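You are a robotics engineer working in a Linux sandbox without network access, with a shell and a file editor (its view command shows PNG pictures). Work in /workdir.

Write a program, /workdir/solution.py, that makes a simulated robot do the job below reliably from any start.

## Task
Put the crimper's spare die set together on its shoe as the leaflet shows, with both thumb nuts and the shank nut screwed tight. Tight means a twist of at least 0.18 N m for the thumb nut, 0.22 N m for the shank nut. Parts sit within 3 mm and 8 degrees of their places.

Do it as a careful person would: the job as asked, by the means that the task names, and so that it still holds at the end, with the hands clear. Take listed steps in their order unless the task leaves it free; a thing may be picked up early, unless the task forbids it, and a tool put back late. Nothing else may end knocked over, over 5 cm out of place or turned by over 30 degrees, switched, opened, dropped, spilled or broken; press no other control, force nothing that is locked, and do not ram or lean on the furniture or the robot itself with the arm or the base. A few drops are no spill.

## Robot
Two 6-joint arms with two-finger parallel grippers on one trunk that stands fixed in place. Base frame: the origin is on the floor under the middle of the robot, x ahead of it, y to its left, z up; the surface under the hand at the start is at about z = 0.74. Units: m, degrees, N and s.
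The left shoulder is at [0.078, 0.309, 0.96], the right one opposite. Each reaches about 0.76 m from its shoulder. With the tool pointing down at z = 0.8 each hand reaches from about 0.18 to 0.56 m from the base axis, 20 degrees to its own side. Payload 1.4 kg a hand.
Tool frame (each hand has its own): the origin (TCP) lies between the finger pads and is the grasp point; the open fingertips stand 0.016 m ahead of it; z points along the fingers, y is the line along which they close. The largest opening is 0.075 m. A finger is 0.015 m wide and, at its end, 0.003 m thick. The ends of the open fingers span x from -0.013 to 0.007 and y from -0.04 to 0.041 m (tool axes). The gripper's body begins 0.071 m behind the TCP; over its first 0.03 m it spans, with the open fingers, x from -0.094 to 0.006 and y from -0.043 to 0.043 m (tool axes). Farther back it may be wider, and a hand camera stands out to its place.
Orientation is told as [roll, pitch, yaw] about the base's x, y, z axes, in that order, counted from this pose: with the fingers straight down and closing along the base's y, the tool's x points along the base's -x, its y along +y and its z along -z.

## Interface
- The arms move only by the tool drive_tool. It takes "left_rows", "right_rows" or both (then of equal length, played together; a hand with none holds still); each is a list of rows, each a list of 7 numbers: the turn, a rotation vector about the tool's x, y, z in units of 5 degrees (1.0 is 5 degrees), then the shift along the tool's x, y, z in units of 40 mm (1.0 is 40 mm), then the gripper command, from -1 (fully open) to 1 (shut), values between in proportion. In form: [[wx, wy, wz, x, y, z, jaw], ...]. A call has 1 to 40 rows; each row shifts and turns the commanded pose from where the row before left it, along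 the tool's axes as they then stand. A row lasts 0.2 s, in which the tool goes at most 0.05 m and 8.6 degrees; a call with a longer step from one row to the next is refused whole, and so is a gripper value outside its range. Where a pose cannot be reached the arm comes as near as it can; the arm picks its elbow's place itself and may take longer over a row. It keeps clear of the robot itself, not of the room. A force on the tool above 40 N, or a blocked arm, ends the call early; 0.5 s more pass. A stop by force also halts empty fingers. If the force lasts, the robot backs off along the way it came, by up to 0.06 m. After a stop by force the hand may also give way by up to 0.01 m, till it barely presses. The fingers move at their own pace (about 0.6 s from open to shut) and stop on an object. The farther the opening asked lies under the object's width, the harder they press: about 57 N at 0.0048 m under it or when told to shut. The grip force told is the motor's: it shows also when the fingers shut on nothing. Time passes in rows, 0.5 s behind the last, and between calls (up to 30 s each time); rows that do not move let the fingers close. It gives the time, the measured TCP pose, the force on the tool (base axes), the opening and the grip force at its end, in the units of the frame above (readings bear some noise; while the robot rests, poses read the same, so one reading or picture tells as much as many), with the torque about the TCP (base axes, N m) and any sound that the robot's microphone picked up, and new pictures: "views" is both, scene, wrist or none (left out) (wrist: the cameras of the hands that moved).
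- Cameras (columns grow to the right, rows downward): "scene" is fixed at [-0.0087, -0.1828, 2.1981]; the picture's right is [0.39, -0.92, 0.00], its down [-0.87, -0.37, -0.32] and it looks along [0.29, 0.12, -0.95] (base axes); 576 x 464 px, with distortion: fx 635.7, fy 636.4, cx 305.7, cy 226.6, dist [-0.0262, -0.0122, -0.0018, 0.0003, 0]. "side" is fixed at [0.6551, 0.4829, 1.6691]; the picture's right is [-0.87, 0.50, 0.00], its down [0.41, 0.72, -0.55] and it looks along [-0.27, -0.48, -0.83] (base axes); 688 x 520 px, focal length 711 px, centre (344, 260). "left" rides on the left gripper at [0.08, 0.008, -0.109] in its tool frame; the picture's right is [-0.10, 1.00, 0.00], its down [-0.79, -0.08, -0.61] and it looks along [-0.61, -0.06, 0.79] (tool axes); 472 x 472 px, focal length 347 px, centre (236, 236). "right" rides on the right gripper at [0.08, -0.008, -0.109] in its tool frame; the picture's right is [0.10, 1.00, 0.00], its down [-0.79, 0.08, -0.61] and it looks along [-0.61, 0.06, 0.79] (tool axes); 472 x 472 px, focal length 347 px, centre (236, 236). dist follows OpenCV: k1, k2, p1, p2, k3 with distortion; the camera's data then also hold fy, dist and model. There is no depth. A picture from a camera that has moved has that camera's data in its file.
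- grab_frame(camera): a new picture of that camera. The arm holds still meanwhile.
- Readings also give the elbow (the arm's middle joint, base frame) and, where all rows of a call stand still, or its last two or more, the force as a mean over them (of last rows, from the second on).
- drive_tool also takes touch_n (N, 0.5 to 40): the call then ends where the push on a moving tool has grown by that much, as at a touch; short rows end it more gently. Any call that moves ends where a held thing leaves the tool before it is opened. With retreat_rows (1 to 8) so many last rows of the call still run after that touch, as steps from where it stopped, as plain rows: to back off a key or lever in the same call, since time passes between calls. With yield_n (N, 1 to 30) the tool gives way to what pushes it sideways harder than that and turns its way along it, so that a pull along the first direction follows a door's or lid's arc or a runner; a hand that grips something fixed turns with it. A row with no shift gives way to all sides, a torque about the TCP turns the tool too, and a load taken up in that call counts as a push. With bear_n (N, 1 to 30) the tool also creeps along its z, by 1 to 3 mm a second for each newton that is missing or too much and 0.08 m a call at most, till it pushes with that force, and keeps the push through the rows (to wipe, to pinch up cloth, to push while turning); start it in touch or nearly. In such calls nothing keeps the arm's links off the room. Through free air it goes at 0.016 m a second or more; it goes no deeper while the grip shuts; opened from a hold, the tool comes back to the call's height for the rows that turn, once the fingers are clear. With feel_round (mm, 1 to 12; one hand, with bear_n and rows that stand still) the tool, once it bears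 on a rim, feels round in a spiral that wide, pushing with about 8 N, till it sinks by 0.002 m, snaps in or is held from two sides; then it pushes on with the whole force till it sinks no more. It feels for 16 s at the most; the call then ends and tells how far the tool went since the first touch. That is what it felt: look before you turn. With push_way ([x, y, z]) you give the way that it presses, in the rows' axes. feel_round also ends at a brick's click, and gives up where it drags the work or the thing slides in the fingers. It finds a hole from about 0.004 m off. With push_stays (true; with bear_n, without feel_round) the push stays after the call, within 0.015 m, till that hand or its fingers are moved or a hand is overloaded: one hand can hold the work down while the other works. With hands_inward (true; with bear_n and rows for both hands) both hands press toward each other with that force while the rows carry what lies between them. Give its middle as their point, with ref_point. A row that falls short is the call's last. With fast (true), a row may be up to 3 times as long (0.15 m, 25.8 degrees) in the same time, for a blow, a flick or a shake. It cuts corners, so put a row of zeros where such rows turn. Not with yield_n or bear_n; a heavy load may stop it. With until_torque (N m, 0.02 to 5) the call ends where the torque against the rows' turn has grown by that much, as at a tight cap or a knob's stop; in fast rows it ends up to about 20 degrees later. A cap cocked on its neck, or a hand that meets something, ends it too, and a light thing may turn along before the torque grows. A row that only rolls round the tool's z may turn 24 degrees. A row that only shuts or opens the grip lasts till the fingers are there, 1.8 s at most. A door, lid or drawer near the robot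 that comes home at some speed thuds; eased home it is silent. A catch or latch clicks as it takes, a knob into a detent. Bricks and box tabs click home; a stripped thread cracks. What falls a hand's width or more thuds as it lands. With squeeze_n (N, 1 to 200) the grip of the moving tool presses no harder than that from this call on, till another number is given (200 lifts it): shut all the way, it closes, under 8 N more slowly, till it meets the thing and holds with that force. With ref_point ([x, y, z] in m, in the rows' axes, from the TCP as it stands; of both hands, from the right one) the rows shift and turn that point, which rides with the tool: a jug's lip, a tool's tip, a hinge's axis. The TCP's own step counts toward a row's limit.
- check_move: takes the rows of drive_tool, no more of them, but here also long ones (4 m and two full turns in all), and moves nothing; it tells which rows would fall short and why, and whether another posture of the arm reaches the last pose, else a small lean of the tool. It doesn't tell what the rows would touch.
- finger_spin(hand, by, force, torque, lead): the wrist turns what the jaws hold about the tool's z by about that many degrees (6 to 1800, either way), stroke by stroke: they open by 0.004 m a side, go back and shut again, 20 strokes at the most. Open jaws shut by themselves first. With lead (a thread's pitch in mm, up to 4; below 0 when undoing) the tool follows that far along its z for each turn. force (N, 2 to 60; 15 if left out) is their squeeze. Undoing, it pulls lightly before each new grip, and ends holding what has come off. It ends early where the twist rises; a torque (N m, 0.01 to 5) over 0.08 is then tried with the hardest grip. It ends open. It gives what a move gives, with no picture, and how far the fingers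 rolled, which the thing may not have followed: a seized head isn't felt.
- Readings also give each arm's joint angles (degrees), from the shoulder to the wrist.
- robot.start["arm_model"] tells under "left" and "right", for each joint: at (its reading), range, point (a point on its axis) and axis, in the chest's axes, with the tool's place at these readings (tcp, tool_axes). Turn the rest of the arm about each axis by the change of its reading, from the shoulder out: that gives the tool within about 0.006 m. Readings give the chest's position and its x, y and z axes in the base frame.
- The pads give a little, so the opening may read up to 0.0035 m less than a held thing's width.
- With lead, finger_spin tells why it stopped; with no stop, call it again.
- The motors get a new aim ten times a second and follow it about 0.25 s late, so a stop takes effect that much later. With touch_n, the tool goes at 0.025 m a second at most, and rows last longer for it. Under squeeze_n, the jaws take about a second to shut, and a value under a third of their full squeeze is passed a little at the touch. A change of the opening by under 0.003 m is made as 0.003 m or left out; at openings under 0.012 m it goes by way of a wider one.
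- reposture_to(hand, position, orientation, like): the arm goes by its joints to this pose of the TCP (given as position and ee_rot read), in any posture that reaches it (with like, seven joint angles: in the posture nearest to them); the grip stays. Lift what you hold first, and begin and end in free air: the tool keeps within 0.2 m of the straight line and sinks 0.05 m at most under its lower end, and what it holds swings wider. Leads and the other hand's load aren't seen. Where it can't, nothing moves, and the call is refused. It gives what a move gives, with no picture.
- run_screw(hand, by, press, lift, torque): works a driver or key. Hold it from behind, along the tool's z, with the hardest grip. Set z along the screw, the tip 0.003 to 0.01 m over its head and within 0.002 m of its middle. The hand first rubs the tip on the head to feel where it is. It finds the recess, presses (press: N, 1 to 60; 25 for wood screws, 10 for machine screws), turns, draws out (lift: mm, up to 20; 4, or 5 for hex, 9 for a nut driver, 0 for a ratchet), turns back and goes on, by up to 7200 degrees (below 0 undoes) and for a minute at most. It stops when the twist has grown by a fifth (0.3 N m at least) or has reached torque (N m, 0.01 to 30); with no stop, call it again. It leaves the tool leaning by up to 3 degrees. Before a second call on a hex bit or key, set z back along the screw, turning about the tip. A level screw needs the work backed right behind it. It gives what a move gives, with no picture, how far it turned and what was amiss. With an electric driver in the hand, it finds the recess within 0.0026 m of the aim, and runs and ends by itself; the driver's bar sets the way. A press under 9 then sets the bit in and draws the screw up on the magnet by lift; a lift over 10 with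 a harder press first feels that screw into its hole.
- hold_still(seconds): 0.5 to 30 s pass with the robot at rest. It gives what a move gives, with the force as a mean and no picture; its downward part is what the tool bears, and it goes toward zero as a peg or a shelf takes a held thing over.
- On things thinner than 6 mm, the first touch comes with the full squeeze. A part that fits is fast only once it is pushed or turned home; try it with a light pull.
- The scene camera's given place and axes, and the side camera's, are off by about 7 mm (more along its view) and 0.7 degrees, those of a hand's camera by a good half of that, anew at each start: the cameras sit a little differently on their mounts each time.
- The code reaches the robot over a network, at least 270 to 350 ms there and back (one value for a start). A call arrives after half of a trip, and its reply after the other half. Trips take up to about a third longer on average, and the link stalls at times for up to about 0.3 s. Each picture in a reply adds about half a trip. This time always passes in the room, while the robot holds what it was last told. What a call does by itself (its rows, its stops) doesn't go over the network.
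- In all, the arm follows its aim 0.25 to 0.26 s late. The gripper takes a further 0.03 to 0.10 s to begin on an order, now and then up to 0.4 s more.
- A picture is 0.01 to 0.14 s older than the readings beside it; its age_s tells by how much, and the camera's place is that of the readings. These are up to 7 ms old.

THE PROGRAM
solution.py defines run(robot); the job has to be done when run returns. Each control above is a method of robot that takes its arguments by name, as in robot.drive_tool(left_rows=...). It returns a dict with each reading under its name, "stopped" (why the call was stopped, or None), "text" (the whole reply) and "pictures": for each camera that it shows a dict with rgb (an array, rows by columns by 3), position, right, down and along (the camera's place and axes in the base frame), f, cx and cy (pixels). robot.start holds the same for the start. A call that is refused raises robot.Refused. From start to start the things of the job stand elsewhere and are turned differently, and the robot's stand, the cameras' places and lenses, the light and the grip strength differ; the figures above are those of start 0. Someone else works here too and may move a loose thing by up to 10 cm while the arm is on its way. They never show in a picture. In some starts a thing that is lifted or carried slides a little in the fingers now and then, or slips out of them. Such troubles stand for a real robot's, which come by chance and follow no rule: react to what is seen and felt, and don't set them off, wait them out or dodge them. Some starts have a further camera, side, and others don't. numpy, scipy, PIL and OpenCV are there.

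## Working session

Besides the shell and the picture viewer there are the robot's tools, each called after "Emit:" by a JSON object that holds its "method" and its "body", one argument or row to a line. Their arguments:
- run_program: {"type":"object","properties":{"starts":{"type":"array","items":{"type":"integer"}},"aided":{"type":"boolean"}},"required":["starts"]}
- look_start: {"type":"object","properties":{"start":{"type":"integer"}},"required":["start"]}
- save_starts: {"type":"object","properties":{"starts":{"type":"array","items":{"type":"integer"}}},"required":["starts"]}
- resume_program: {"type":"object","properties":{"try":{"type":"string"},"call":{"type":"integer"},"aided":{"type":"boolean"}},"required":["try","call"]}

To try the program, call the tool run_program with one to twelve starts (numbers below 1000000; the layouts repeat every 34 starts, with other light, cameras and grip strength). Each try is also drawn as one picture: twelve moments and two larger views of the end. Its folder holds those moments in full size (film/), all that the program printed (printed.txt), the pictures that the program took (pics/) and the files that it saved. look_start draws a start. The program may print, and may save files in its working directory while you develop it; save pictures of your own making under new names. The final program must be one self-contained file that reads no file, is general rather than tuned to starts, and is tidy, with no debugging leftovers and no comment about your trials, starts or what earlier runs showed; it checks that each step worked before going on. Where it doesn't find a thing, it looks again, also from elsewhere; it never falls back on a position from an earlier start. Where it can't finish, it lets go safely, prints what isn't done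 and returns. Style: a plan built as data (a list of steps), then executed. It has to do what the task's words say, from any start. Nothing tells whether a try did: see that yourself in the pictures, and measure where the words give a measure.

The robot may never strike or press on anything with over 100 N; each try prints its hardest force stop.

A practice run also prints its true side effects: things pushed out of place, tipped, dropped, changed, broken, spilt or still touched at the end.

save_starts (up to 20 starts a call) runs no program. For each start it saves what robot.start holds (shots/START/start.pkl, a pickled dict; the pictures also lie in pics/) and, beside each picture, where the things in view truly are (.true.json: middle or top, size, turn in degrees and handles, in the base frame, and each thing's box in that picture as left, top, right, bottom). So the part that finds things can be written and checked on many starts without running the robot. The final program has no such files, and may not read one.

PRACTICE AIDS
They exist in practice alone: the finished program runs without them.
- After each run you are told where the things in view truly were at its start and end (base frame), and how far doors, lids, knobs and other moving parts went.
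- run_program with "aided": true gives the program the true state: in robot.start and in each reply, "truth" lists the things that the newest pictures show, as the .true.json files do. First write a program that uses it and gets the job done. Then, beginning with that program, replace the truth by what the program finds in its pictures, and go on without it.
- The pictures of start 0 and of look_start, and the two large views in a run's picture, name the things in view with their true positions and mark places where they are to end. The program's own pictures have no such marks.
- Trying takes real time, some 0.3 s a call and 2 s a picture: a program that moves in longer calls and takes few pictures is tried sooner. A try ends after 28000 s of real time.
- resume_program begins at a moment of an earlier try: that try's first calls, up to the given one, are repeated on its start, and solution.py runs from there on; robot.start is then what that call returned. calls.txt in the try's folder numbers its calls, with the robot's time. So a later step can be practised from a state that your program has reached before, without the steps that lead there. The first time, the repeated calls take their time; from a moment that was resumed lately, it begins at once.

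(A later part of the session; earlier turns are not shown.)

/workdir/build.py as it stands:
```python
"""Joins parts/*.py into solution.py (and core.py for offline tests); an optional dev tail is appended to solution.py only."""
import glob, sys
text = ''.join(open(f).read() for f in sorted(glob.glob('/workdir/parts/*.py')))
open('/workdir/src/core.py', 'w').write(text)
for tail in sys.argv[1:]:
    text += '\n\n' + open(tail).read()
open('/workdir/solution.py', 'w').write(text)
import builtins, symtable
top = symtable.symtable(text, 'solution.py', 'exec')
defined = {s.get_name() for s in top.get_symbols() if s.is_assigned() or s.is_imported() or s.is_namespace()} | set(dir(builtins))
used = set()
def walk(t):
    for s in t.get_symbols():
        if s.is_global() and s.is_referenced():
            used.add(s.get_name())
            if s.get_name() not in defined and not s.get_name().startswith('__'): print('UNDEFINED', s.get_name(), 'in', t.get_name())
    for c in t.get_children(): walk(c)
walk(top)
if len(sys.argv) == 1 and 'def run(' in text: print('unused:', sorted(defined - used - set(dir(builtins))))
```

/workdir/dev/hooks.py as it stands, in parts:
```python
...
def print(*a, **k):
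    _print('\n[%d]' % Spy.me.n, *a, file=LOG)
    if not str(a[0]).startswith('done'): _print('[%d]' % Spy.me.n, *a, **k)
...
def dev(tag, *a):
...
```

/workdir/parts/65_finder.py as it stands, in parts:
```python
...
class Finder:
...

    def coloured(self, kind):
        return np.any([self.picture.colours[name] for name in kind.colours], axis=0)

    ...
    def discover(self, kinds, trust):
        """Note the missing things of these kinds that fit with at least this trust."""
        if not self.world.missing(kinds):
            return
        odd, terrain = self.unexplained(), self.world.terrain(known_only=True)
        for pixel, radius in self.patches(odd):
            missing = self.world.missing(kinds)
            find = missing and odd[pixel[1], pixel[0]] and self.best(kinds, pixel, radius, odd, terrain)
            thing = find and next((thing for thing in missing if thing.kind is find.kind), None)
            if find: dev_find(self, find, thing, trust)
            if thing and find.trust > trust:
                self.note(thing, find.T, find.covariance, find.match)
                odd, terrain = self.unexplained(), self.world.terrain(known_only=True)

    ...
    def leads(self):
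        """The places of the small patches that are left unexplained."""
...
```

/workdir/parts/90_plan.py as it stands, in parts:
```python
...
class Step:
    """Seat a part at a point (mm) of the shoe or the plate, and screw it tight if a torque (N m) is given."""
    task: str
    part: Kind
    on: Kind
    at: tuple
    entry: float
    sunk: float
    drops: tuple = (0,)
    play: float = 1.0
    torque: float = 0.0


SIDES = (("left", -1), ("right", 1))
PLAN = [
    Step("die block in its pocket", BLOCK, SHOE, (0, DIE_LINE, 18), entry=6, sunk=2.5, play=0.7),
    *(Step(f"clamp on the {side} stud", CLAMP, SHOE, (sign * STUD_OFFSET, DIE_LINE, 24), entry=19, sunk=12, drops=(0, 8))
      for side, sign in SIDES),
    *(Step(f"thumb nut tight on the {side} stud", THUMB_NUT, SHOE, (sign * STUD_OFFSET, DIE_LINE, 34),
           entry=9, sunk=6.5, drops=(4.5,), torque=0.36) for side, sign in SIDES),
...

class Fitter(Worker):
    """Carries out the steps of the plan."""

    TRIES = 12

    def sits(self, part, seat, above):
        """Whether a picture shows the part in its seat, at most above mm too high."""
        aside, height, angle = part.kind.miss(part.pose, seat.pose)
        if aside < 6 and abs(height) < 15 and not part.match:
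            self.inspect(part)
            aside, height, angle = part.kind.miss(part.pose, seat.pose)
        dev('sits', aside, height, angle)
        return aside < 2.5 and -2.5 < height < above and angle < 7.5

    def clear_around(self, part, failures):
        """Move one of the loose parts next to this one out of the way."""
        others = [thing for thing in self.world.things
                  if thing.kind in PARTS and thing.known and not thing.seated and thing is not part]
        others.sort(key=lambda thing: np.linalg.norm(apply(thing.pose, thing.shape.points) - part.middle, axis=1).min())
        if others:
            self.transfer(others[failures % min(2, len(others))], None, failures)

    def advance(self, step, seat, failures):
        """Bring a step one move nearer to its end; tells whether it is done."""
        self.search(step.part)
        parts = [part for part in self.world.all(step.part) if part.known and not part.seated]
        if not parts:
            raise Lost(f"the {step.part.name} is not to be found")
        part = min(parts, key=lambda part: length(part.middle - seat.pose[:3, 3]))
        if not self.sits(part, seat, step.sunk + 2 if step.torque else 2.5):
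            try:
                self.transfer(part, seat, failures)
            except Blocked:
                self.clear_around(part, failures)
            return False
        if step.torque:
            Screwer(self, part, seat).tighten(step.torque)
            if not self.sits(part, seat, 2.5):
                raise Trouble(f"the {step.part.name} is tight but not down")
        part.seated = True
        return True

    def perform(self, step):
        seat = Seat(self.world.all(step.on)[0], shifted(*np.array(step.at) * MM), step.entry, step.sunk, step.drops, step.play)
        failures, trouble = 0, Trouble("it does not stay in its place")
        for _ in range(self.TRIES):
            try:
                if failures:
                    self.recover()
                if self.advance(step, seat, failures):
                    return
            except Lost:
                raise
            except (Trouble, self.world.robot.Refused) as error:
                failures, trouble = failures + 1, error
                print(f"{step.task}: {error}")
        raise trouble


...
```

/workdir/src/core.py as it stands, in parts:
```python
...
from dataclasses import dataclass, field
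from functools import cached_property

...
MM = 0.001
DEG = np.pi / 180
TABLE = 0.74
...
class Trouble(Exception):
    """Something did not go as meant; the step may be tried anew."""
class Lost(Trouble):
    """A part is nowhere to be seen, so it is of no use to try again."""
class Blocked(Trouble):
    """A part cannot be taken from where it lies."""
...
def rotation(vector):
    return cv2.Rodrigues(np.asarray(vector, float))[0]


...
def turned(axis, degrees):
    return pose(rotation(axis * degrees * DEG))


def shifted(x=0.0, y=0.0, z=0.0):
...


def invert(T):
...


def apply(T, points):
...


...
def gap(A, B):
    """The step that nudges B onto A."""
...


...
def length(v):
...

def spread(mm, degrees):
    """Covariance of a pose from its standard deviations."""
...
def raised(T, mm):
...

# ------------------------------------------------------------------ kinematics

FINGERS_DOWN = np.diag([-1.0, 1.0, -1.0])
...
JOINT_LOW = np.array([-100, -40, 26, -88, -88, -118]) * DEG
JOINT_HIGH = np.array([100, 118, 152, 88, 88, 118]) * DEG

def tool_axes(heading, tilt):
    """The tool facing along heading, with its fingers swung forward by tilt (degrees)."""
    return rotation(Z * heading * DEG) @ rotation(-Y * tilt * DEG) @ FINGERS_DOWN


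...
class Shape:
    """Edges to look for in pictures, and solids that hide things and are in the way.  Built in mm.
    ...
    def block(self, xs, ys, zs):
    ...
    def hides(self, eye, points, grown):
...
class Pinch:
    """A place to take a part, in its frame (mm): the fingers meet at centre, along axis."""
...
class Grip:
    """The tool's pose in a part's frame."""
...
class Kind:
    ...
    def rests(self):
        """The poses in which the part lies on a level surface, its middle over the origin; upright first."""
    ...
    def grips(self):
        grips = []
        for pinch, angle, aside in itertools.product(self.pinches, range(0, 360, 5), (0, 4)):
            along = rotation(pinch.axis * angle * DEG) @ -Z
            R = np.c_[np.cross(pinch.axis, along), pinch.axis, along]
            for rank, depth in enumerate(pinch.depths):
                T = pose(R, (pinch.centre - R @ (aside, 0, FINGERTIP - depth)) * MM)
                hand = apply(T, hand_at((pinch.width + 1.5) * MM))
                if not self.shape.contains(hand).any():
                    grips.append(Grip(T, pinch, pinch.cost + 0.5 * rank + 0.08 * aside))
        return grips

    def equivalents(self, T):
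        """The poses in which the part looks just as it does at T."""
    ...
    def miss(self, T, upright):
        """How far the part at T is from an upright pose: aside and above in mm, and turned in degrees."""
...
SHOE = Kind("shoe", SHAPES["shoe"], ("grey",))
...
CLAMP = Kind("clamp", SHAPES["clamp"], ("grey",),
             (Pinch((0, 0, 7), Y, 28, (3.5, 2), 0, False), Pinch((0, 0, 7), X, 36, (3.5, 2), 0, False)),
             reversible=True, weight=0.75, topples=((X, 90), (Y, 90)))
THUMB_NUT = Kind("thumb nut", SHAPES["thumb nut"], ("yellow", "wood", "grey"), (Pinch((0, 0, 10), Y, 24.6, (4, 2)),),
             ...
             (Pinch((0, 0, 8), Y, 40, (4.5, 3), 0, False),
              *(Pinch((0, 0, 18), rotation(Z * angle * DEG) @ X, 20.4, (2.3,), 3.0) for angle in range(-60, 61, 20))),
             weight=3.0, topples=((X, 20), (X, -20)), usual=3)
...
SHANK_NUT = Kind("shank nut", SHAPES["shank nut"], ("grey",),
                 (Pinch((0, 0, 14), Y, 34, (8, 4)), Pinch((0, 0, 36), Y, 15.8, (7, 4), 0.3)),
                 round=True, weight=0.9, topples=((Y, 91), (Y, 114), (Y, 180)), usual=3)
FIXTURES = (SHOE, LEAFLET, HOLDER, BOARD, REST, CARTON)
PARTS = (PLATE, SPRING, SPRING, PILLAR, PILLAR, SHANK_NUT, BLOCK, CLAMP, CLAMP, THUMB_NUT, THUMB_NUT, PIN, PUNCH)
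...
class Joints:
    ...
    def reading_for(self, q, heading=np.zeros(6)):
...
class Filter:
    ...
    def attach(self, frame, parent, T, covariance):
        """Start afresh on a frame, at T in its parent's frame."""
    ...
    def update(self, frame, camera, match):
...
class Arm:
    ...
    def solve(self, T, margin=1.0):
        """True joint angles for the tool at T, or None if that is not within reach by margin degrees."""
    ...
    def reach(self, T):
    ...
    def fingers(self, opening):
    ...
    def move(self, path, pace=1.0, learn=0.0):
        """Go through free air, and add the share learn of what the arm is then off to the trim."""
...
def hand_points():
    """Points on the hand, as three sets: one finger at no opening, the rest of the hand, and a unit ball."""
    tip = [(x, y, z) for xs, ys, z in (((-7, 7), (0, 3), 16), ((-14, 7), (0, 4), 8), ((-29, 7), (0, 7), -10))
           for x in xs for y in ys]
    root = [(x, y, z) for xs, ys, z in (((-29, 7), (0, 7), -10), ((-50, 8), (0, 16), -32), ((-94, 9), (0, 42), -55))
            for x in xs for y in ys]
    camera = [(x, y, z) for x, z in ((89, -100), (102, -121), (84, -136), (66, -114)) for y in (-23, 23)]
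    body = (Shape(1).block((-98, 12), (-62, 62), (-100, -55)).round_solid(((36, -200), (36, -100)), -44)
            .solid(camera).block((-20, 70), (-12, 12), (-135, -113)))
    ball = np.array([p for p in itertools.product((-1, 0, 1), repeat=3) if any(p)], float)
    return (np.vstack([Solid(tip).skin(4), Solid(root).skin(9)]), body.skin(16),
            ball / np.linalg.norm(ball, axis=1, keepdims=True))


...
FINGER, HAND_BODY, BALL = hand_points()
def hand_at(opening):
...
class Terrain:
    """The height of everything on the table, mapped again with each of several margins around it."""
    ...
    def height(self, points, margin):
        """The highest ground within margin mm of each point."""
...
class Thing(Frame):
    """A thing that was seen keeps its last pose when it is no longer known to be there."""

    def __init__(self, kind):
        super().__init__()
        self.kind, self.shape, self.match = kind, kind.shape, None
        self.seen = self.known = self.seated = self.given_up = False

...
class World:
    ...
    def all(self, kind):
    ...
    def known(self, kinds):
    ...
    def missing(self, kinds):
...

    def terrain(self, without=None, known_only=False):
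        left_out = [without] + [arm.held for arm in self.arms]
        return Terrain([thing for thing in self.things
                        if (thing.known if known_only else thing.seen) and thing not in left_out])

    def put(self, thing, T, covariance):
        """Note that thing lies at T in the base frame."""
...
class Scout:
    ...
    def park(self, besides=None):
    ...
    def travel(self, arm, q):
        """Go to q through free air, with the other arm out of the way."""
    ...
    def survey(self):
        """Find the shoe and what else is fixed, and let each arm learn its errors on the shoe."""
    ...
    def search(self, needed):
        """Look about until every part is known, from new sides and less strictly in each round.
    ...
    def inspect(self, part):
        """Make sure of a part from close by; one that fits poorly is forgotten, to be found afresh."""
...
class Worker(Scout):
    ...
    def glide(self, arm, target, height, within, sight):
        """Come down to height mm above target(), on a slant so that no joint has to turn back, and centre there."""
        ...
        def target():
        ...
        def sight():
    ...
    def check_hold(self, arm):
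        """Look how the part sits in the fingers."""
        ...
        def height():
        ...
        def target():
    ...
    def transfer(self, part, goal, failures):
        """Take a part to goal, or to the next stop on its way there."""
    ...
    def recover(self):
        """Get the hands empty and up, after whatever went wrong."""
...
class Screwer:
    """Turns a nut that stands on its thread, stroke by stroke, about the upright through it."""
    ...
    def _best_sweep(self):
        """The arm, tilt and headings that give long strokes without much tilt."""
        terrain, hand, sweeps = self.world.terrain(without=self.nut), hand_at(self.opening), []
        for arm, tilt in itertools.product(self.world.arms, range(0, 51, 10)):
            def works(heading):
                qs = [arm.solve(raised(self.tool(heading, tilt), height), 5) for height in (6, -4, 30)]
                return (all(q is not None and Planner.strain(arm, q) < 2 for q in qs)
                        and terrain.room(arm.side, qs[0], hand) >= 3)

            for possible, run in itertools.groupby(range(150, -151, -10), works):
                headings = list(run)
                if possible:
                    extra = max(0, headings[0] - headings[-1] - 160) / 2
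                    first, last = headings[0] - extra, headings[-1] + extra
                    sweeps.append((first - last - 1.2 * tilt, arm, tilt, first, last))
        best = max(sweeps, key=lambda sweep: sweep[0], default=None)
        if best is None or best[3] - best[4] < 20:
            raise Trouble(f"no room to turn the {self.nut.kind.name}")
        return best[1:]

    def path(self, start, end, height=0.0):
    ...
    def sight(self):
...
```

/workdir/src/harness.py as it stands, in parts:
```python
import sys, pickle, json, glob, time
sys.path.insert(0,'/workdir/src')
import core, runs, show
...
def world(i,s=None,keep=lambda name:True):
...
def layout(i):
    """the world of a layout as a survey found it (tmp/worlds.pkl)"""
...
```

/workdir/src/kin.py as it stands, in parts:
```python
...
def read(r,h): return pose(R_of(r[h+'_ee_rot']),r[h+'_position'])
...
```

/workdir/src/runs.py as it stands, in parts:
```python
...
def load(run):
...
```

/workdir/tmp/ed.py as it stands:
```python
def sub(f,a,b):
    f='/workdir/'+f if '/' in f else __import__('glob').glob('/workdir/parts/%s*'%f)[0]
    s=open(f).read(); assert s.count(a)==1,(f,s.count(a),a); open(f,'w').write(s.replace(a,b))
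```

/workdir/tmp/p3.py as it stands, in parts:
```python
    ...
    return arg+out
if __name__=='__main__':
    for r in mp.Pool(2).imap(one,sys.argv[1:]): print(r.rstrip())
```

```bash
cd /workdir && cat parts/30_pictures.py parts/40_estimate.py
```

```text
# ------------------------------------------------------------------ pictures

def halve(image):
    even = image[:image.shape[0] // 2 * 2, :image.shape[1] // 2 * 2].astype(np.float32)
    return cv2.resize(even, None, fx=0.5, fy=0.5, interpolation=cv2.INTER_AREA)


@dataclass
class Match:
    """A shape fitted to a picture: its pose before the camera and what the edges tell about it."""
    T: np.ndarray
    information: np.ndarray = field(default_factory=lambda: np.zeros((6, 6)))
    pull: np.ndarray = field(default_factory=lambda: np.zeros(6))
    support: float = 0.0
    count: int = 0


class Picture:
    """One picture.  All poses here are in its camera's frame."""

    EDGE_NOISE, EDGE_BIAS = 0.7, 0.3
    TINTS = (("mat", (-0.7, 0.05)), ("grey", (-0.05, 0.06)), ("blue", (-0.45, 0.55)), ("blue", (-0.8, 0.38)),
             ("red", (0.9, 0.0)), ("wood", (0.2, -0.26)), ("yellow", (0.1, -0.62)), ("yellow", (0.3, -1.2)))

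    def __init__(self, shot):
        self.rgb = shot["rgb"]
        self.image = cv2.GaussianBlur(self.rgb.astype(np.float32), (0, 0), 0.6)
        self.focal = np.array([shot["f"], shot.get("fy", shot["f"])])
        self.centre = np.array([shot["cx"], shot["cy"]]) - 0.5
        self.distortion = np.array(shot.get("dist", np.zeros(5)), float)
        self.free = np.ones(self.rgb.shape[:2], bool)

    @cached_property
    def halved(self):
        (f, fy), (cx, cy) = self.focal / 2, (self.centre + 0.5) / 2
        picture = Picture(dict(rgb=halve(self.rgb), f=f, fy=fy, cx=cx, cy=cy, dist=self.distortion))
        picture.free = halve(self.free) > 0.9
        return picture

    @cached_property
    def tint(self):
        """How much redder and bluer than green each pixel is, whatever its brightness."""
        level = np.log(cv2.GaussianBlur(self.rgb.astype(np.float32), (0, 0), 0.8) + 6)
        return level[..., ::2] - level[..., 1:2]

    @cached_property
    def colours(self):
        """A mask for each colour."""
        nearest = np.linalg.norm(self.tint[:, :, None] - np.array([tint for _, tint in self.TINTS]), axis=3).argmin(axis=2)
        names = np.array([name for name, _ in self.TINTS])
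        return {name: (names == name)[nearest] for name in set(names)}

    def _distorted(self, flat):
        k1, k2, p1, p2, k3 = self.distortion
        x, y = flat[..., 0], flat[..., 1]
        r = np.minimum(x * x + y * y, 1)
        gain = 1 + r * (k1 + r * (k2 + r * k3))
        return np.stack([x * gain + 2 * p1 * x * y + p2 * (r + 2 * x * x),
                         y * gain + 2 * p2 * x * y + p1 * (r + 2 * y * y)], axis=-1)

    def project(self, points):
        flat = points[..., :2] / np.maximum(points[..., 2:], 0.005)
        return (self._distorted(flat) if self.distortion.any() else flat) * self.focal + self.centre

    def ray(self, pixel):
        flat = (np.asarray(pixel) - self.centre) / self.focal
        return np.r_[2 * flat - self._distorted(flat), 1]

    def shows(self, pixels, border=3):
        rows, columns = self.free.shape
        u, v = np.round(pixels).astype(int).T
        inside = (u >= border) & (u < columns - border) & (v >= border) & (v < rows - border)
        return inside & self.free[np.clip(v, 0, rows - 1), np.clip(u, 0, columns - 1)]

    def silhouette(self, shape, T, grown=0):
        mask = np.zeros(self.free.shape, np.uint8)
        for solid in shape.solids:
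            corners = apply(T, solid.corners)
            if corners[:, 2].max() > 0.02:
                pixels = np.clip(self.project(corners), -4000, 4000)
                cv2.fillConvexPoly(mask, cv2.convexHull(np.round(pixels * 4).astype(np.int32)), 1, shift=2)
        if grown:
            disc = cv2.getStructuringElement(cv2.MORPH_ELLIPSE, (2 * abs(grown) + 1,) * 2)
            mask = cv2.dilate(mask, disc) if grown > 0 else cv2.erode(mask, disc)
        return mask > 0

    def _traced(self, outline, T):
        """Places, pixels and pixel normals of an outline's points, and which of them can be used."""
        points = apply(T, outline[:, :3])
        pixels = self.project(points)
        along = self.project(points + outline[:, 3:6] @ T[:3, :3].T * 1e-4) - pixels
        size = np.linalg.norm(along, axis=1) + 1e-12
        usable = self.shows(pixels) & (points[:, 2] > 0.02) & (size * points[:, 2] > 0.25e-4 * self.focal[0])
        return points, pixels, np.c_[-along[:, 1], along[:, 0]] / size[:, None], usable

    def visible(self, shape, T, others=()):
        outline = shape.outline(invert(T)[:3, 3])
        outline = outline[self._traced(outline, T)[3]]
        for other, U in others:
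            back = invert(U)
            outline = outline[~other.hides(back[:3, 3], apply(back @ T, outline[:, :3]), -0.3 * MM)]
        return outline

    def drawn(self, shape, T):
        """The pixels along a shape's edges."""
        outline, mask = self.visible(shape, T), np.zeros(self.free.shape, np.uint8)
        ends = outline[:, None, :3] + outline[:, None, 3:6] * [[-0.5], [0.5]] * shape.spacing * MM
        cv2.polylines(mask, list(np.round(self.project(apply(T, ends))).astype(np.int32)), False, 1, 3)
        return mask > 0

    def framed(self, shape, T):
        """The share of a shape's outline that is neither outside the picture nor behind the fingers."""
        points = apply(T, shape.outline(invert(T)[:3, 3])[:, :3])
        return np.mean(self.shows(self.project(points)) & (points[:, 2] > 0.02)) if len(points) else 0.0

    def _nearest_edges(self, pixels, normals, blur):
        """Distance along each normal to the likeliest edge, and how clear and how parallel that edge is."""
        offsets = np.arange(-int(2 * blur + 2), int(2 * blur + 2) + 0.1, 0.5)
        lines = pixels[:, None] + offsets[:, None] * normals[:, None]
        along = 1.2 * np.c_[normals[:, 1], -normals[:, 0]][:, None]
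        left, middle, right = (cv2.remap(self.image, (lines + k * along).astype(np.float32), None, cv2.INTER_CUBIC,
                                         borderMode=cv2.BORDER_REPLICATE) for k in (-1, 0, 1))
        profile = (left + middle + right) / 3
        slope = np.linalg.norm(profile[:, 2:] - profile[:, :-2], axis=2)
        before, here, after = slope[:, :-2], slope[:, 1:-1], slope[:, 2:]
        worth = ((here >= before) & (here > after)) * here / (here + 12) * np.exp(-0.5 * (offsets[2:-2] / blur) ** 2)
        best = np.arange(len(pixels)), worth.argmax(axis=1)
        a, b, c = before[best], here[best], after[best]
        fraction = np.clip(0.25 * (a - c) / np.minimum(a - 2 * b + c, -1e-6), -0.25, 0.25)
        grain = 6 + 0.15 * profile[:, 2:-2][best].mean(axis=1)
        askew = 0.5 * ((left - right)[:, 2:-2][best] ** 2).sum(axis=1)
        return offsets[2:-2][best[1]] + fraction, (worth[best] > 0) * b * b / (b * b + grain + askew)

    def fit(self, shape, expected, covariance, others=(), start=None, blurs=(3, 2, 2, 1.2, 1, 1)):
        """Pull the shape onto the picture's edges, held back by what was expected."""
        T = expected if start is None else start
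        stiffness = np.linalg.inv(covariance + spread(0.01, 0.01))
        for turn, blur in enumerate(blurs):
            if turn % 3 == 0:
                outline = self.visible(shape, T, others)
                if len(outline) < 10:
                    return Match(T)
                members = outline[:, 6, None] == np.unique(outline[:, 6])
            points, pixels, normals, usable = self._traced(outline, T)
            offsets, trust = self._nearest_edges(pixels, normals, blur)
            scaled = normals * self.focal
            push = np.c_[scaled, -(scaled * points[:, :2]).sum(axis=1) / points[:, 2]] / points[:, 2:]
            J = np.c_[push, np.cross(points - T[:3, 3], push), offsets]
            back, step = stiffness @ gap(expected, T), np.zeros(6)
            for _ in range(3):
                misses = offsets - J[:, :6] @ step
                weights = trust * usable / (1 + (misses / (0.6 * blur)) ** 2) ** 2 / self.EDGE_NOISE ** 2
                weighted = J * weights[:, None]
                shared = members.T @ weighted
                normal = J.T @ weighted - shared.T @ (shared / (weights @ members + self.EDGE_BIAS ** -2)[:, None])
                step = np.linalg.solve(normal[:6, :6] + stiffness, normal[:6, 6] + back)
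            T = nudge(T, step)
        support = np.mean(trust * np.exp(-0.5 * ((offsets - J[:, :6] @ step) / 0.7) ** 2)) / shape.clarity
        return Match(T, normal[:6, :6], normal[:6, 6] - normal[:6, :6] @ step, support, len(outline))

    @cached_property
    def edge_maps(self):
        """For eight directions, how clearly each pixel lies on an edge across that direction."""
        gx, gy = (cv2.Sobel(self.image, -1, *order) / 8 for order in ((1, 0), (0, 1)))
        xx, xy, yy = (gx * gx).sum(axis=2), (gx * gy).sum(axis=2), (gy * gy).sum(axis=2)
        power = xx + yy + 1e-6
        strength = np.sqrt(power) / (np.sqrt(power) + 6) * self.free
        maps = []
        for angle in np.arange(8) * np.pi / 8:
            c, s = np.cos(angle), np.sin(angle)
            share = (c * c * xx + 2 * c * s * xy + s * s * yy) / power
            maps.append(cv2.GaussianBlur((strength * (share ** 4 - 0.25)).astype(np.float32), (0, 0), 1.3))
        return maps

    def slide(self, shape, T, reach, others=(), reward=None):
        """Slide the shape over the picture by up to reach pixels; gives the best agreement and its pose.

        Its edges count, and if reward is given, also what that map holds for the pixels it covers.
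        """
        outline = self.visible(shape, T, others)
        if len(outline) < 10:
            return 0.0, T
        points, pixels, normals, _ = self._traced(outline, T)
        directions = np.round(np.arctan2(normals[:, 1], normals[:, 0]) * 8 / np.pi) % 8
        marks = list(dict.fromkeys(map(tuple, np.c_[np.round(pixels) - reach, directions].astype(int).tolist())))
        some, size = marks[::1 + len(marks) // 120], 2 * reach + 1
        total = np.zeros((size, size), np.float32)
        for u, v, direction in some:
            patch = self.edge_maps[direction][max(v, 0):v + size, max(u, 0):u + size]
            total[max(-v, 0):, max(-u, 0):][:patch.shape[0], :patch.shape[1]] += patch
        total *= len(marks) ** 0.5 / len(some)
        cover = self.silhouette(shape, T).astype(np.uint8) if reward is not None else None
        if cover is not None and cover.any():
            u, v, width, height = cv2.boundingRect(cover)
            total += cv2.matchTemplate(np.pad(reward, reach)[v:v + height + 2 * reach, u:u + width + 2 * reach],
                                       cover[v:v + height, u:u + width].astype(np.float32), cv2.TM_CCORR)
        moved = np.array(np.unravel_index(total.argmax(), total.shape))[::-1] - reach
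        old = points.mean(axis=0)
        new = old + np.r_[moved / self.focal * old[2], 0]
        return total.max(), pose(rotation(np.cross(old, new) / length(old) / length(new))) @ T

    def locate(self, shape, expected, covariance, others=()):
        """Fit the shape, trying it in many poses first where it is only roughly known."""
        distance = max(expected[2, 3], 0.08)
        reach = 3 * np.sqrt(np.linalg.eigvalsh(covariance[:2, :2])[-1]) * self.focal[0] / distance
        size = np.abs(shape.samples[:, :3]).max() * self.focal[0] / distance
        warp = size * (np.sqrt(np.trace(covariance[3:, 3:])) + np.sqrt(covariance[2, 2]) / distance)
        starts = [expected]
        if reach > 4 or warp > 3:
            steps = CHANCE.multivariate_normal(np.zeros(6), covariance, int(min(40, 2 * warp)))
            steps[:, :2] = steps[:, 2:3] * expected[:2, 3] / distance
            tried = [self.slide(shape, nudge(expected, step), int(min(reach + 2, 100)), others)
                     for step in [np.zeros(6), *steps]]
            starts += [T for _, T in sorted(tried, key=lambda entry: -entry[0])[:3]]
        matches = [self.fit(shape, expected, covariance, others, start) for start in starts]
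        return max(matches, key=lambda match: match.support * match.count ** 0.5)


# ------------------------------------------------------------------ the filter

STATES = 180


class Frame:
    """A pose relative to a parent, whose error is six of the filter's states."""

    size = 6

    def __init__(self):
        self.parent, self.T, self.states = None, np.eye(4), None

    def placed(self):
        """The pose in the base frame, and the twist that each state gives it."""
        above, J = self.parent.placed() if self.parent else (np.eye(4), np.zeros((6, STATES)))
        T, R = above @ self.T, above[:3, :3]
        J[:, self.states] = np.block([[R, skew(T[:3, 3]) @ R], [np.zeros((3, 3)), R]])
        return T, J

    @property
    def pose(self):
        return self.parent.pose @ self.T if self.parent else self.T

    def correct(self, step):
        self.T = nudge(self.T, step)


class Joints:
    """An arm's tool frame.  Each joint's reading is off by an offset, a slope, backlash and a drift."""

    size = 24
    MIDDLE = np.array([0, 30, 90, 50, 0, 0]) * DEG
    OFFSET = np.array([1.5, 1.8, 2.2, 2.8, 2.8, 2.8]) * DEG
    SLOPE = np.array([0.025, 0.02, 0.02, 0.025, 0.025, 0.006])
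    BACKLASH = np.array([0.17, 0.02, 0.0, 0.02, 0.08, 0.1]) * DEG
    DRIFT = np.array([0.12, 0.18, 0.2, 0.3, 0.3, 0.3]) * DEG
    DRIFT_TRAVEL = 60 * DEG
    PRIOR = np.diag(np.r_[OFFSET, SLOPE, np.full(6, 0.08 * DEG), DRIFT] ** 2)

    def __init__(self, side, reading):
        self.side, self.reading, self.heading, self.states = side, reading, np.zeros(6), None
        self.terms = np.array([np.zeros(6), np.zeros(6), self.BACKLASH, np.zeros(6)])

    def _weights(self, q, heading):
        drift = np.exp(-length(q - self.reading) / self.DRIFT_TRAVEL)
        return np.array([np.ones(6), q - self.MIDDLE, -heading, np.full(6, drift)])

    def true(self, reading, heading):
        """The true angles at this reading, with the joints last moved the ways of heading."""
        return reading + (self._weights(reading, heading) * self.terms).sum(axis=0)

    def reading_for(self, q, heading=np.zeros(6)):
        rough = q - self.terms[0] - self.terms[1] * (q - self.MIDDLE)
        return rough + q - self.true(rough, heading)

    @property
    def q(self):
        return self.true(self.reading, self.heading)

    @property
    def pose(self):
        return forward(self.side, self.q)

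    def placed(self):
        T, points, axes = chain(self.side, self.q)
        J = np.zeros((6, STATES))
        J[:, self.states] = (np.tile(np.c_[np.cross(points, axes), axes].T, 4)
                             * self._weights(self.reading, self.heading).ravel())
        return T, J

    def correct(self, step):
        self.terms += step.reshape(4, 6)


class Filter:
    """A Kalman filter over the errors of all frames."""

    def __init__(self):
        self.frames, self.P = [], np.zeros((STATES, STATES))

    def add(self, frame, covariance=0.0):
        first = sum(other.size for other in self.frames)
        frame.states = slice(first, first + frame.size)
        self.P[frame.states, frame.states] = covariance
        self.frames.append(frame)
        return frame

    def attach(self, frame, parent, T, covariance):
        """Start afresh on a frame, at T in its parent's frame."""
        frame.parent, frame.T = parent, T
        self.P[frame.states] = self.P[:, frame.states] = 0
        self.P[frame.states, frame.states] = covariance

    def loosen(self, frame, covariance):
        self.P[frame.states, frame.states] += covariance

    def moved(self, joints, reading):
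        """Take a new reading of an arm; the farther it went, the less is known of its drift."""
        kept = np.exp(-length(reading - joints.reading) / joints.DRIFT_TRAVEL)
        drift = slice(joints.states.stop - 6, joints.states.stop)
        joints.reading = reading
        joints.terms[3] *= kept
        self.P[drift] *= kept
        self.P[:, drift] *= kept
        self.P[drift, drift] += np.diag((1 - kept ** 2) * joints.DRIFT ** 2 + (0.04 * DEG) ** 2)

    @staticmethod
    def _relative(frame, viewer):
        (T, J), (V, K) = frame.placed(), viewer.placed()
        H = J - K
        H[:3] -= skew(T[:3, 3]) @ H[3:]
        return invert(V) @ T, twice(V[:3, :3].T) @ H

    def expect(self, frame, viewer):
        """Where frame should be as seen from viewer, and the covariance of that."""
        T, H = self._relative(frame, viewer)
        return T, H @ self.P @ H.T

    def update(self, frame, camera, match):
        total = np.zeros(STATES)
        for _ in range(3):
            T, H = self._relative(frame, camera)
            gain = self.P @ H.T @ np.linalg.inv(np.eye(6) + match.information @ H @ self.P @ H.T)
            step = gain @ (match.pull + match.information @ (gap(match.T, T) + H @ total)) - total
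            total += step
            for each in self.frames:
                each.correct(step[each.states])
        self.P -= gain @ match.information @ H @ self.P
        self.P = (self.P + self.P.T) / 2
```

```bash
cd /workdir && cp -r parts tmp/parts_028 && python - <<'EOF'
import sys; sys.path.insert(0,'tmp')
from ed import sub
sub('10','''# ------------------------------------------------------------------ kinematics
''','''# ------------------------------------------------------------------ kinematics
''')
sub('10','''def tool_axes(heading, tilt):''','''def backed(T, mm):
    """The tool drawn back from a part: upward, but along the faces between its fingers."""
    way = Z - T[2, 1] * T[:3, 1]
    return shifted(*way / length(way) * mm * MM) @ T


def tool_axes(heading, tilt):''')
sub('55','''((-94, 9), (0, 42), -55))''','''((-94, 9), (0, 34), -57))''')
sub('55','''Shape(1).block((-98, 12), (-62, 62), (-100, -55))''','''Shape(1).block((-98, 12), (-46, 46), (-100, -55))''')
sub('25','''            along = rotation(pinch.axis * angle * DEG) @ -Z
''','''            along = rotation(pinch.axis * angle * DEG) @ (X if pinch.axis[2] else -Z)
''')
sub('25','''             (Pinch((0, 0, 7), Y, 28, (3.5, 2), 0, False), Pinch((0, 0, 7), X, 36, (3.5, 2), 0, False)),
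''','''             (Pinch((0, 0, 7), Y, 28, (3.5, 2), 0, False), Pinch((0, 0, 7), X, 36, (3.5, 2), 0, False),
              Pinch((11, 0, 7), Y, 28, (2.5,), 1.2, False), Pinch((0, 7, 7), X, 36, (2.5,), 1.2, False)),
''')
sub('25','''Pinch((0, 0, 36), Y, 15.8, (7, 4), 0.3)),
''','''Pinch((0, 0, 36), Y, 15.8, (7, 4), 0.3),
                  Pinch((0, 0, 21.5), Z, 43, (8, 4), 2.0, False)),
''')
sub('25','''20.4, (2.3,), 3.0)''','''20.4, (2.3,), 4.0)''')
sub('60','''    def terrain(self, without=None, known_only=False):
        left_out = [without] + [arm.held for arm in self.arms]
        return Terrain([thing for thing in self.things
                        if (thing.known if known_only else thing.seen) and thing not in left_out])
''','''    def loose(self):
        return [part for part in self.known(PARTS) if not part.seated]

    def terrain(self, without=(), more=()):
        left_out = [*without, *(arm.held for arm in self.arms)]
        return Terrain([thing for thing in self.things if thing.seen and thing not in left_out] + list(more))
''')
s=open('parts/65_finder.py').read().replace('self.world.terrain(known_only=True)','self.ground()')
s=s.replace('''    def coloured(self, kind):''','''    def ground(self):
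        return self.world.terrain(without=self.world.missing(FIXTURES + PARTS))

    def coloured(self, kind):''')
open('parts/65_finder.py','w').write(s)
sub('85','terrain(without=self.nut)','terrain(without=[self.nut])')
EOF
cat > parts/70_planner.py <<'EOF'


# ------------------------------------------------------------------ planning

@dataclass(eq=False)
class Seat:
    """A place for a part: at T in the frame of a thing.

    The part is clear of everything entry mm above it and counts as in below sunk mm.  It may be let go
    at the heights in drops, and has to be centred to within play mm.
    """
    on: Thing
    T: np.ndarray
    entry: float = 0.0
    sunk: float = np.inf
    drops: tuple = (0,)
    play: float = 2.0

    @property
    def pose(self):
        return self.on.pose @ self.T


@dataclass
class Hold:
    """One way for an arm to have a part in its fingers at one place; turn is one of the part's symmetries."""
    cost: float
    arm: Arm
    grip: Grip
    turn: np.ndarray
    opening: float
    drop: float


class Planner:
    """Finds the cheapest series of picks and placings that takes a part to its seat.

    After failed tries the costs are blurred, so that other ways get their turn.
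    """

    CRAMPED = {2: 2.5, 3: 1.2, 5: 0.4, 8: 0.1}
    REGRIP = 3.0
    SPOTS = ((0.34, 0.0), (0.36, -0.22), (0.36, 0.22))

    def __init__(self, world, part, failures=0, without=(), more=()):
        self.world, self.part, self.kind = world, part, part.kind
        self.terrain = world.terrain([part, *without], more)
        self.blur, self.random = min(failures, 3), np.random.default_rng(failures)

    @staticmethod
    def strain(arm, q):
        """What it costs to work near the end of a joint's range or with a straight elbow."""
        reading = arm.joints.reading_for(q)
        slack = np.minimum(reading - JOINT_LOW, JOINT_HIGH - reading) / DEG
        return (np.maximum(0, 1 - slack / (12, 12, 34, 10, 12, 15)) ** 2).sum() * 8

    def grazes(self, T, grip, hand):
        """Whether a hand on its way to a grip would touch the part itself, which lies at T."""
        far = (invert(T) @ backed(T @ grip.T, 5000))[:3, 3]
        return self.kind.shape.hides(far, apply(grip.T, hand), MM).any()

    def holds(self, T, gaps, rise, drops=(0,), care=1.0, grips=None, arms=None):
        """For each arm and grip, the best way to hold the part at T and to rise from there."""
        tries = {}
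        for part, grip in itertools.product(self.kind.equivalents(T), grips or self.kind.grips):
            tool = part @ grip.T
            tilt = np.arctan2(-tool[2, 0], -tool[2, 2]) / DEG
            if -45 < tilt < 72 and abs(tool[2, 1]) < 0.6:
                for arm in arms or self.world.arms:
                    q = arm.solve(tool, 3)
                    if q is not None:
                        cost = care * ((tilt - 5) / 40) ** 2 + self.strain(arm, q) + 0.1 * q[5] ** 2 + grip.cost / 2
                        tries.setdefault((arm, grip), []).append((cost + self.blur * self.random.random(), part))
        holds = {}
        for (arm, grip), entries in tries.items():
            best = None
            for (cost, part), drop in itertools.product(sorted(entries, key=lambda entry: entry[0]), drops):
                cost += 0.1 * drop
                risen = None if best and cost >= best.cost else arm.solve(raised(part @ grip.T, rise), 3)
                if risen is None:
                    continue
                cost += 0.25 * self.strain(arm, risen)
                q = arm.solve(raised(part @ grip.T, drop))
                for spare in gaps if q is not None else ():
                    opening = (grip.pinch.width + 2 * spare) * MM
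                    room = self.terrain.room(arm.side, q, hand_at(opening))
                    total = cost + self.CRAMPED.get(room, 0) + 0.2 * (gaps[0] - spare)
                    if room and (not best or total < best.cost) and (grips or not self.grazes(part, grip, hand_at(opening))):
                        best = Hold(total, arm, grip, invert(T) @ part, opening, drop)
            if best:
                holds[arm, grip] = best
        return holds

    def picks(self):
        return self.holds(self.part.pose, (9, 5.5, 3.5), 45)

    def placings(self, seat, **choice):
        return self.holds(seat.pose, (8, 5, 3), seat.entry + 30, seat.drops, 2 if seat.entry else 1, **choice)

    def free_seats(self):
        """Poses in which the part could be laid down on free table."""
        shoe = self.world.shoe.pose
        x, y = np.mgrid[-0.4:0.4:0.01, -0.17:0.05:0.01]
        points = apply(shoe, np.c_[x.ravel(), y.ravel(), np.zeros(x.size)])
        crowding = sum(self.terrain.height(points + offset * reach, 32) > TABLE + MM
                       for offset in BALL[BALL[:, 2] == 0] for reach in (0.005, 0.04, 0.07))
        for spot, rest in itertools.product(self.SPOTS, self.kind.rests[:2 if self.kind.round else 1]):
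            places = points[np.argsort(np.linalg.norm(points[:, :2] - spot, axis=1) + 0.02 * crowding)[:150]]
            alike = self.kind.round and abs(rest[2, 2]) > 0.95
            for yaw in range(0, 1 if alike else 360 if self.kind.round else 180, 30):
                skin = apply(turned(Z, yaw) @ rest, self.kind.shape.points)
                free = (place for place in places if self.terrain.height(skin + place, 12).max() < TABLE + MM)
                for place in itertools.islice(free, 1):
                    yield Seat(self.world.shoe, invert(shoe) @ shifted(*place) @ turned(Z, yaw) @ rest)

    def placing(self, arm, seat):
        """The seat and the hold for the part as it now sits in the fingers; free table if seat cannot be reached."""
        grips = [Grip(invert(self.part.T), arm.pinch, 0.0)]
        for seats in ([seat] if seat else [], self.free_seats()):
            options = [(each, hold) for each in seats for hold in self.placings(each, grips=grips, arms=[arm]).values()]
            if options:
                return min(options, key=lambda option: option[1].cost)
        raise Trouble(f"no place to put the {self.kind.name} down")

    def first_transfer(self, goal):
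        """The first pick of the best series to goal (to some other free place without one), and where it leads."""
        picks, last = self.picks(), self.placings(goal) if goal else {}
        queue, order = [], itertools.count()

        def extend(cost, picks, seat, places, first):
            keys = [key for key in picks if key in places]
            if keys:
                key = min(keys, key=lambda key: picks[key].cost + places[key].cost)
                heapq.heappush(queue, (cost + picks[key].cost + places[key].cost, next(order), seat,
                                       first or (picks[key], seat)))

        extend(0.0, picks, goal, last, None)
        if queue and queue[0][0] < min(hold.cost for hold in picks.values()) + self.REGRIP + 1:
            return queue[0][3]
        stops = {seat: self.placings(seat) for seat in (self.free_seats() if picks and (last or not goal) else ())
                 if goal or length(gap(seat.pose, self.part.pose)[:2]) > 0.08}
        for seat, places in stops.items():
            extend(self.REGRIP, picks, seat, places, None)
        while queue:
            cost, _, seat, first = heapq.heappop(queue)
            if seat is goal or not goal:
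                return first
            if seat in stops:
                picks = stops.pop(seat)
                extend(cost, picks, goal, last, first)
                for other, places in stops.items():
                    extend(cost + self.REGRIP, picks, other, places, first)
        raise Blocked(f"no way to take the {self.kind.name} to its place")


def in_the_way(world, part, goal, staying):
    """A loose part, not one of staying, that has to be moved before part can get to goal."""
    ends = [part.middle, goal.pose[:3, 3]] if goal else [part.middle]
    others = sorted((other for other in world.loose() if other not in staying),
                    key=lambda other: min(length(other.middle - end) for end in ends))
    for count, other in enumerate(others, 1):
        with suppress(Blocked):
            Planner(world, part, without=others[:count]).first_transfer(goal)
            return other
    return None


def walled_in(world, part, ghosts):
    """Whether a part would be much harder to pick up with the ghosts of other parts in their places."""
    def cost(more):
        return min((hold.cost for hold in Planner(world, part, 0, world.loose(), more).picks().values()), default=99)

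    return cost(ghosts) > cost(()) + 2
EOF
python - <<'EOF'
import sys; sys.path.insert(0,'/workdir/tmp')
from ed import sub
sub('10','import itertools\n','import itertools\nfrom contextlib import suppress\n')
sub('80','''    def glide(self, arm, target, height, within, sight):
        """Come down to height mm above target(), on a slant so that no joint has to turn back, and centre there."""
        def stage(above):
            return arm.reach(raised(target(), height + above)) - self.SWING * above
''','''    def glide(self, arm, target, within, sight):
        """Come down to target(), on a slant so that no joint has to turn back, and centre there."""
        def stage(above):
            return arm.reach(raised(target(), above)) - self.SWING * above
''')
sub('80','''        """Bring the open fingers from height mm above target() down to it."""
        arm.move([arm.reach(raised(target(), each))''','''        """Bring the open fingers from height mm above target() down to it."""
        arm.move([arm.reach(backed(target(), each))''')
sub('80','''        self.travel(arm, arm.reach(raised(target(), clear + 30)))
        arm.opening = hold.opening
        sight()
        self.glide(arm, target, clear, min(spare / 3, 1.5), sight)
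''','''        self.travel(arm, arm.reach(raised(backed(target(), clear), 30)))
        arm.opening = hold.opening
        sight()
        self.glide(arm, lambda: backed(target(), clear), min(spare / 3, 1.5), sight)
''')
sub('80','''self.glide(arm, target, seat.entry + 3.5, seat.play, lambda: self.check_hold(arm))''','''self.glide(arm, lambda: raised(target(), seat.entry + 3.5), seat.play, lambda: self.check_hold(arm))''')
sub('80','''    def transfer(self, part, goal, failures):
        """Take a part to goal, or to the next stop on its way there."""
        self.inspect(part)
        planner = Planner(self.world, part, failures)
        hold, seat = planner.first_transfer(goal)
''','''    def transfer(self, part, goal, failures, waiting=()):
        """Take a part to goal or to the next stop on its way there, or else move a part that hinders that."""
        self.inspect(part)
        planner = Planner(self.world, part, failures)
        try:
            hold, seat = planner.first_transfer(goal)
        except Blocked:
            other = in_the_way(self.world, part, goal, (*waiting, part))
            if other is None:
                part.known = False
                raise
            return self.transfer(other, None, failures, (*waiting, part))
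''')
EOF
sed -n 1,200p parts/90_plan.py | grep -n "clear_around" 
```

```text
51:    def clear_around(self, part, failures):
70:                self.clear_around(part, failures)
```

```bash
cd /workdir && python - <<'EOF'
import sys; sys.path.insert(0,'/workdir/tmp')
from ed import sub
s=open('parts/90_plan.py').read()
i=s.index('class Fitter(Worker):')
s=s[:i]+'''class Fitter(Worker):
    """Carries out the steps of the plan."""

    TRIES = 12

    def fetch_early(self, failures):
        """Bring out a part that those before it in the plan would wall in; tells whether there is none."""
        world, ghosts, before = self.world, [], {}
        places = {SHOE: world.shoe.pose}
        for step in PLAN:
            before[step.part] = list(ghosts)
            places[step.part] = places[step.on] @ step.T
            ghosts.append(Thing(step.part, places[step.part]))
        self.search(None)
        for part in world.loose():
            if length(part.middle - world.shoe.middle) < 0.2 and walled_in(world, part, before[part.kind]):
                self.transfer(part, None, failures)
                return False
        return True

    def sits(self, part, seat, above):
        """Whether a picture shows the part in its seat, at most above mm too high."""
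        aside, height, angle = part.kind.miss(part.pose, seat.pose)
        if aside < 6 and abs(height) < 15 and not part.match:
            self.inspect(part)
            aside, height, angle = part.kind.miss(part.pose, seat.pose)
        dev('sits', aside, height, angle)
        return aside < 2.5 and -2.5 < height < above and angle < 7.5

    def advance(self, step, failures):
        """Bring a step one move nearer to its end; tells whether it is done."""
        seat = Seat(self.world.all(step.on)[0], step.T, step.entry, step.sunk, step.drops, step.play)
        self.search(step.part)
        parts = [part for part in self.world.loose() if part.kind is step.part]
        if not parts:
            raise Lost(f"the {step.part.name} is not to be found")
        part = min(parts, key=lambda part: length(part.middle - seat.pose[:3, 3]))
        if not self.sits(part, seat, step.sunk + 2 if step.torque else 2.5):
            self.transfer(part, seat, failures)
            return False
        if step.torque:
            Screwer(self, part, seat).tighten(step.torque)
            if not self.sits(part, seat, 2.5):
                raise Trouble(f"the {step.part.name} is tight but not down")
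        part.seated = True
        return True

    def persist(self, task, move):
        """Make move after move until the task is done, recovering from those that fail."""
        failures, failed, trouble = 0, False, Trouble("it does not come to an end")
        for _ in range(self.TRIES):
            try:
                if failed:
                    self.recover()
                failed = False
                if move(failures):
                    return
            except Lost:
                raise
            except (Trouble, self.world.robot.Refused) as error:
                failures, failed, trouble = failures + 1, True, error
                print(f"{task}: {error}")
        raise trouble


def run(robot):
    fitter, left = Fitter(robot), list(PLAN)
    try:
        fitter.survey()
        fitter.persist("making room", fitter.fetch_early)
        while left:
            fitter.persist(left[0].task, partial(fitter.advance, left[0]))
            print("done:", left.pop(0).task)
    except (Trouble, robot.Refused) as error:
        print(f"Stopped, because {error}.  Not done: {'; '.join(step.task for step in left)}.")
    try:
        fitter.recover()
        fitter.park()
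    except (Trouble, robot.Refused) as error:
        print(f"The hands could not be put away, because {error}.")
'''
s=s.replace('''    torque: float = 0.0

''','''    torque: float = 0.0

    @property
    def T(self):
        return shifted(*np.array(self.at) * MM)

''',1)
open('parts/90_plan.py','w').write(s)
sub('10','from functools import cached_property','from functools import cached_property, partial')
sub('60','''    def __init__(self, kind):
        super().__init__()
        self.kind, self.shape, self.match = kind, kind.shape, None
''','''    def __init__(self, kind, T=np.eye(4)):
        super().__init__()
        self.kind, self.shape, self.T, self.match = kind, kind.shape, T, None
''')
sub('70','''    return cost(ghosts) > cost(()) + 2
''','''    later = cost(ghosts)
    return later > 3 and later > cost(()) + 2
''')
EOF
python build.py dev/hooks.py
cat > tmp/p1.py <<'EOF'
"""kinematic dry run of the whole plan with the real Fitter logic; args: layouts [v] [fetch]"""
import sys,re; sys.path.insert(0,'/workdir/src')
from harness import *
import multiprocessing as mp
V='v' in sys.argv
def tilt(T): return np.arctan2(-T[2,0],-T[2,2])/DEG
def one(i):
    cv2.setNumThreads(1)
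    f,w=layout(i); t0=time.process_time(); S=dict(txt='',bad=False); out=[]
    core.dev_plan=lambda *a:None; w.robot.Refused=KeyError
    f.search=f.recover=lambda *a:None; f.inspect=lambda p:None
    def pick(part,hold):
        S['txt']+=' [%s%s %s %.0f/%.1f'%(part.kind.name[:7],' w%.0f'%hold.grip.pinch.width if len(part.kind.pinches)>1 else '',hold.arm.side[0],tilt(part.pose@hold.turn@hold.grip.T),hold.cost); S['bad']|=hold.cost>6
        w.filter.attach(part,hold.arm.joints,invert(hold.grip.T),spread(.3,.1)); hold.arm.held=part; hold.arm.pinch=hold.grip.pinch
    def place(seat,hold):
        part=hold.arm.held; hold.arm.held=None
        S['txt']+='>%s%.0f/%.1f]'%('' if seat.entry else 'T',tilt(seat.pose@hold.turn@hold.grip.T),hold.cost); S['bad']|=hold.cost>6 or (not seat.entry and part.kind not in (SHANK_NUT,))
        w.put(part,seat.pose@hold.turn,spread(.3,.1))
    f.pick,f.place=pick,place
    def tighten(s,t): S['txt']+=' screw %s t%d %d'%(s.arm.side[0],s.tilt,s.first-s.last); S['bad']|=s.first-s.last<70
    Screwer.tighten=tighten
    def pr(*a): S['txt']+=' !!'+str(a[0]); S['bad']=True
    core.print=pr
    for name,move in [('fetch',f.fetch_early)]+[(s.part.name,partial(f.advance,s)) for s in PLAN if 'fetch' not in sys.argv]:
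        S.update(txt='',bad=False)
        try: f.persist('',move)
        except Trouble as e: S['txt']+=' FAILED'; S['bad']=True; out.append('   %s:%s'%(name,S['txt'][:300])); break
        if S['bad'] or V or name=='fetch' and S['txt']: out.append('   %s:%s'%(name,S['txt']))
    return '%d shoe %s cpu %.0f\n'%(i,w.shoe.pose[:2,3].round(3).tolist(),time.process_time()-t0)+'\n'.join(out)
if __name__=='__main__':
    for r in mp.Pool(2).imap(one,[int(a) for a in sys.argv[1:] if a.isdigit()] or range(34)): print(r.rstrip(),flush=True)
EOF
python - <<'EOF'
# repair two survey errors in the stored worlds (depth of a nut on the board, lean of a clamp)
import sys; sys.path.insert(0,'/workdir/src')
from harness import *
W=pickle.load(open('/workdir/tmp/worlds.pkl','rb'))
for k,(n,known,T) in enumerate(W[1]):
    if n=='thumb nut' and T[1,3]<0: W[1][k]=(n,known,shifted(-.012,0,.748-T[2,3])@T)
for k,(n,known,T) in enumerate(W[19]):
    if n=='board': print(T[:3,3], T[2,:3])
    if n=='clamp' and T[1,3]<0: print(T.round(3))
pickle.dump(W,open('/workdir/tmp/worlds.pkl','wb'))
EOF
time python tmp/p1.py 3 17 19 26 30 32 9 21 1 8
```

```text
[ 0.36983657 -0.25213718  0.74012014] [-0.04398444  0.00176964  0.99903065]
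[[ 0.88  -0.463 -0.108  0.278]
 [ 0.468  0.883  0.029 -0.322]
 [ 0.082 -0.076  0.994  0.745]
 [ 0.     0.     0.     1.   ]]
3 shoe [0.533, 0.027] cpu 178
   clamp: [clamp w28 r 1/3.0>T0/0.5] [clamp w28 r 40/2.4>40/3.1]
   thumb nut: [punch p w20 r 30/2.6>T30/0.4] [thumb n r 50/9.0>50/3.1] screw r t40 120
17 shoe [0.431, 0.025] cpu 149
   clamp: [clamp w28 r -15/1.7>T-15/1.5] [clamp w28 l -0/0.7>-0/1.3]
19 shoe [0.431, 0.013] cpu 84
   clamp: [clamp w28 r -0/9.2>-5/2.3]
26 shoe [0.524, 0.118] cpu 157
   fetch: [shank n w43 l 30/2.0>T30/0.5]
   clamp: [clamp w28 r 55/6.8>55/4.1]
30 shoe [0.532, 0.004] cpu 188
   fetch: [shank n w16 r 16/2.1>T39/1.0]
   clamp: [punch p w20 r 20/2.4>T20/0.1] [clamp w28 r 50/4.3>50/3.8]
32 shoe [0.427, -0.036] cpu 37
   die block: [die blo w24 r -9/1.0>T-25/0.8] [die blo w24 r 5/0.3>5/1.8]
   clamp: !!: no way to take the clamp to its place FAILED
9 shoe [0.475, -0.08] cpu 137
21 shoe [0.443, 0.122] cpu 95
Still running in the background as job /tmp/bash_jobs.1000/6ef08ed9b235 (pid 7543).
```

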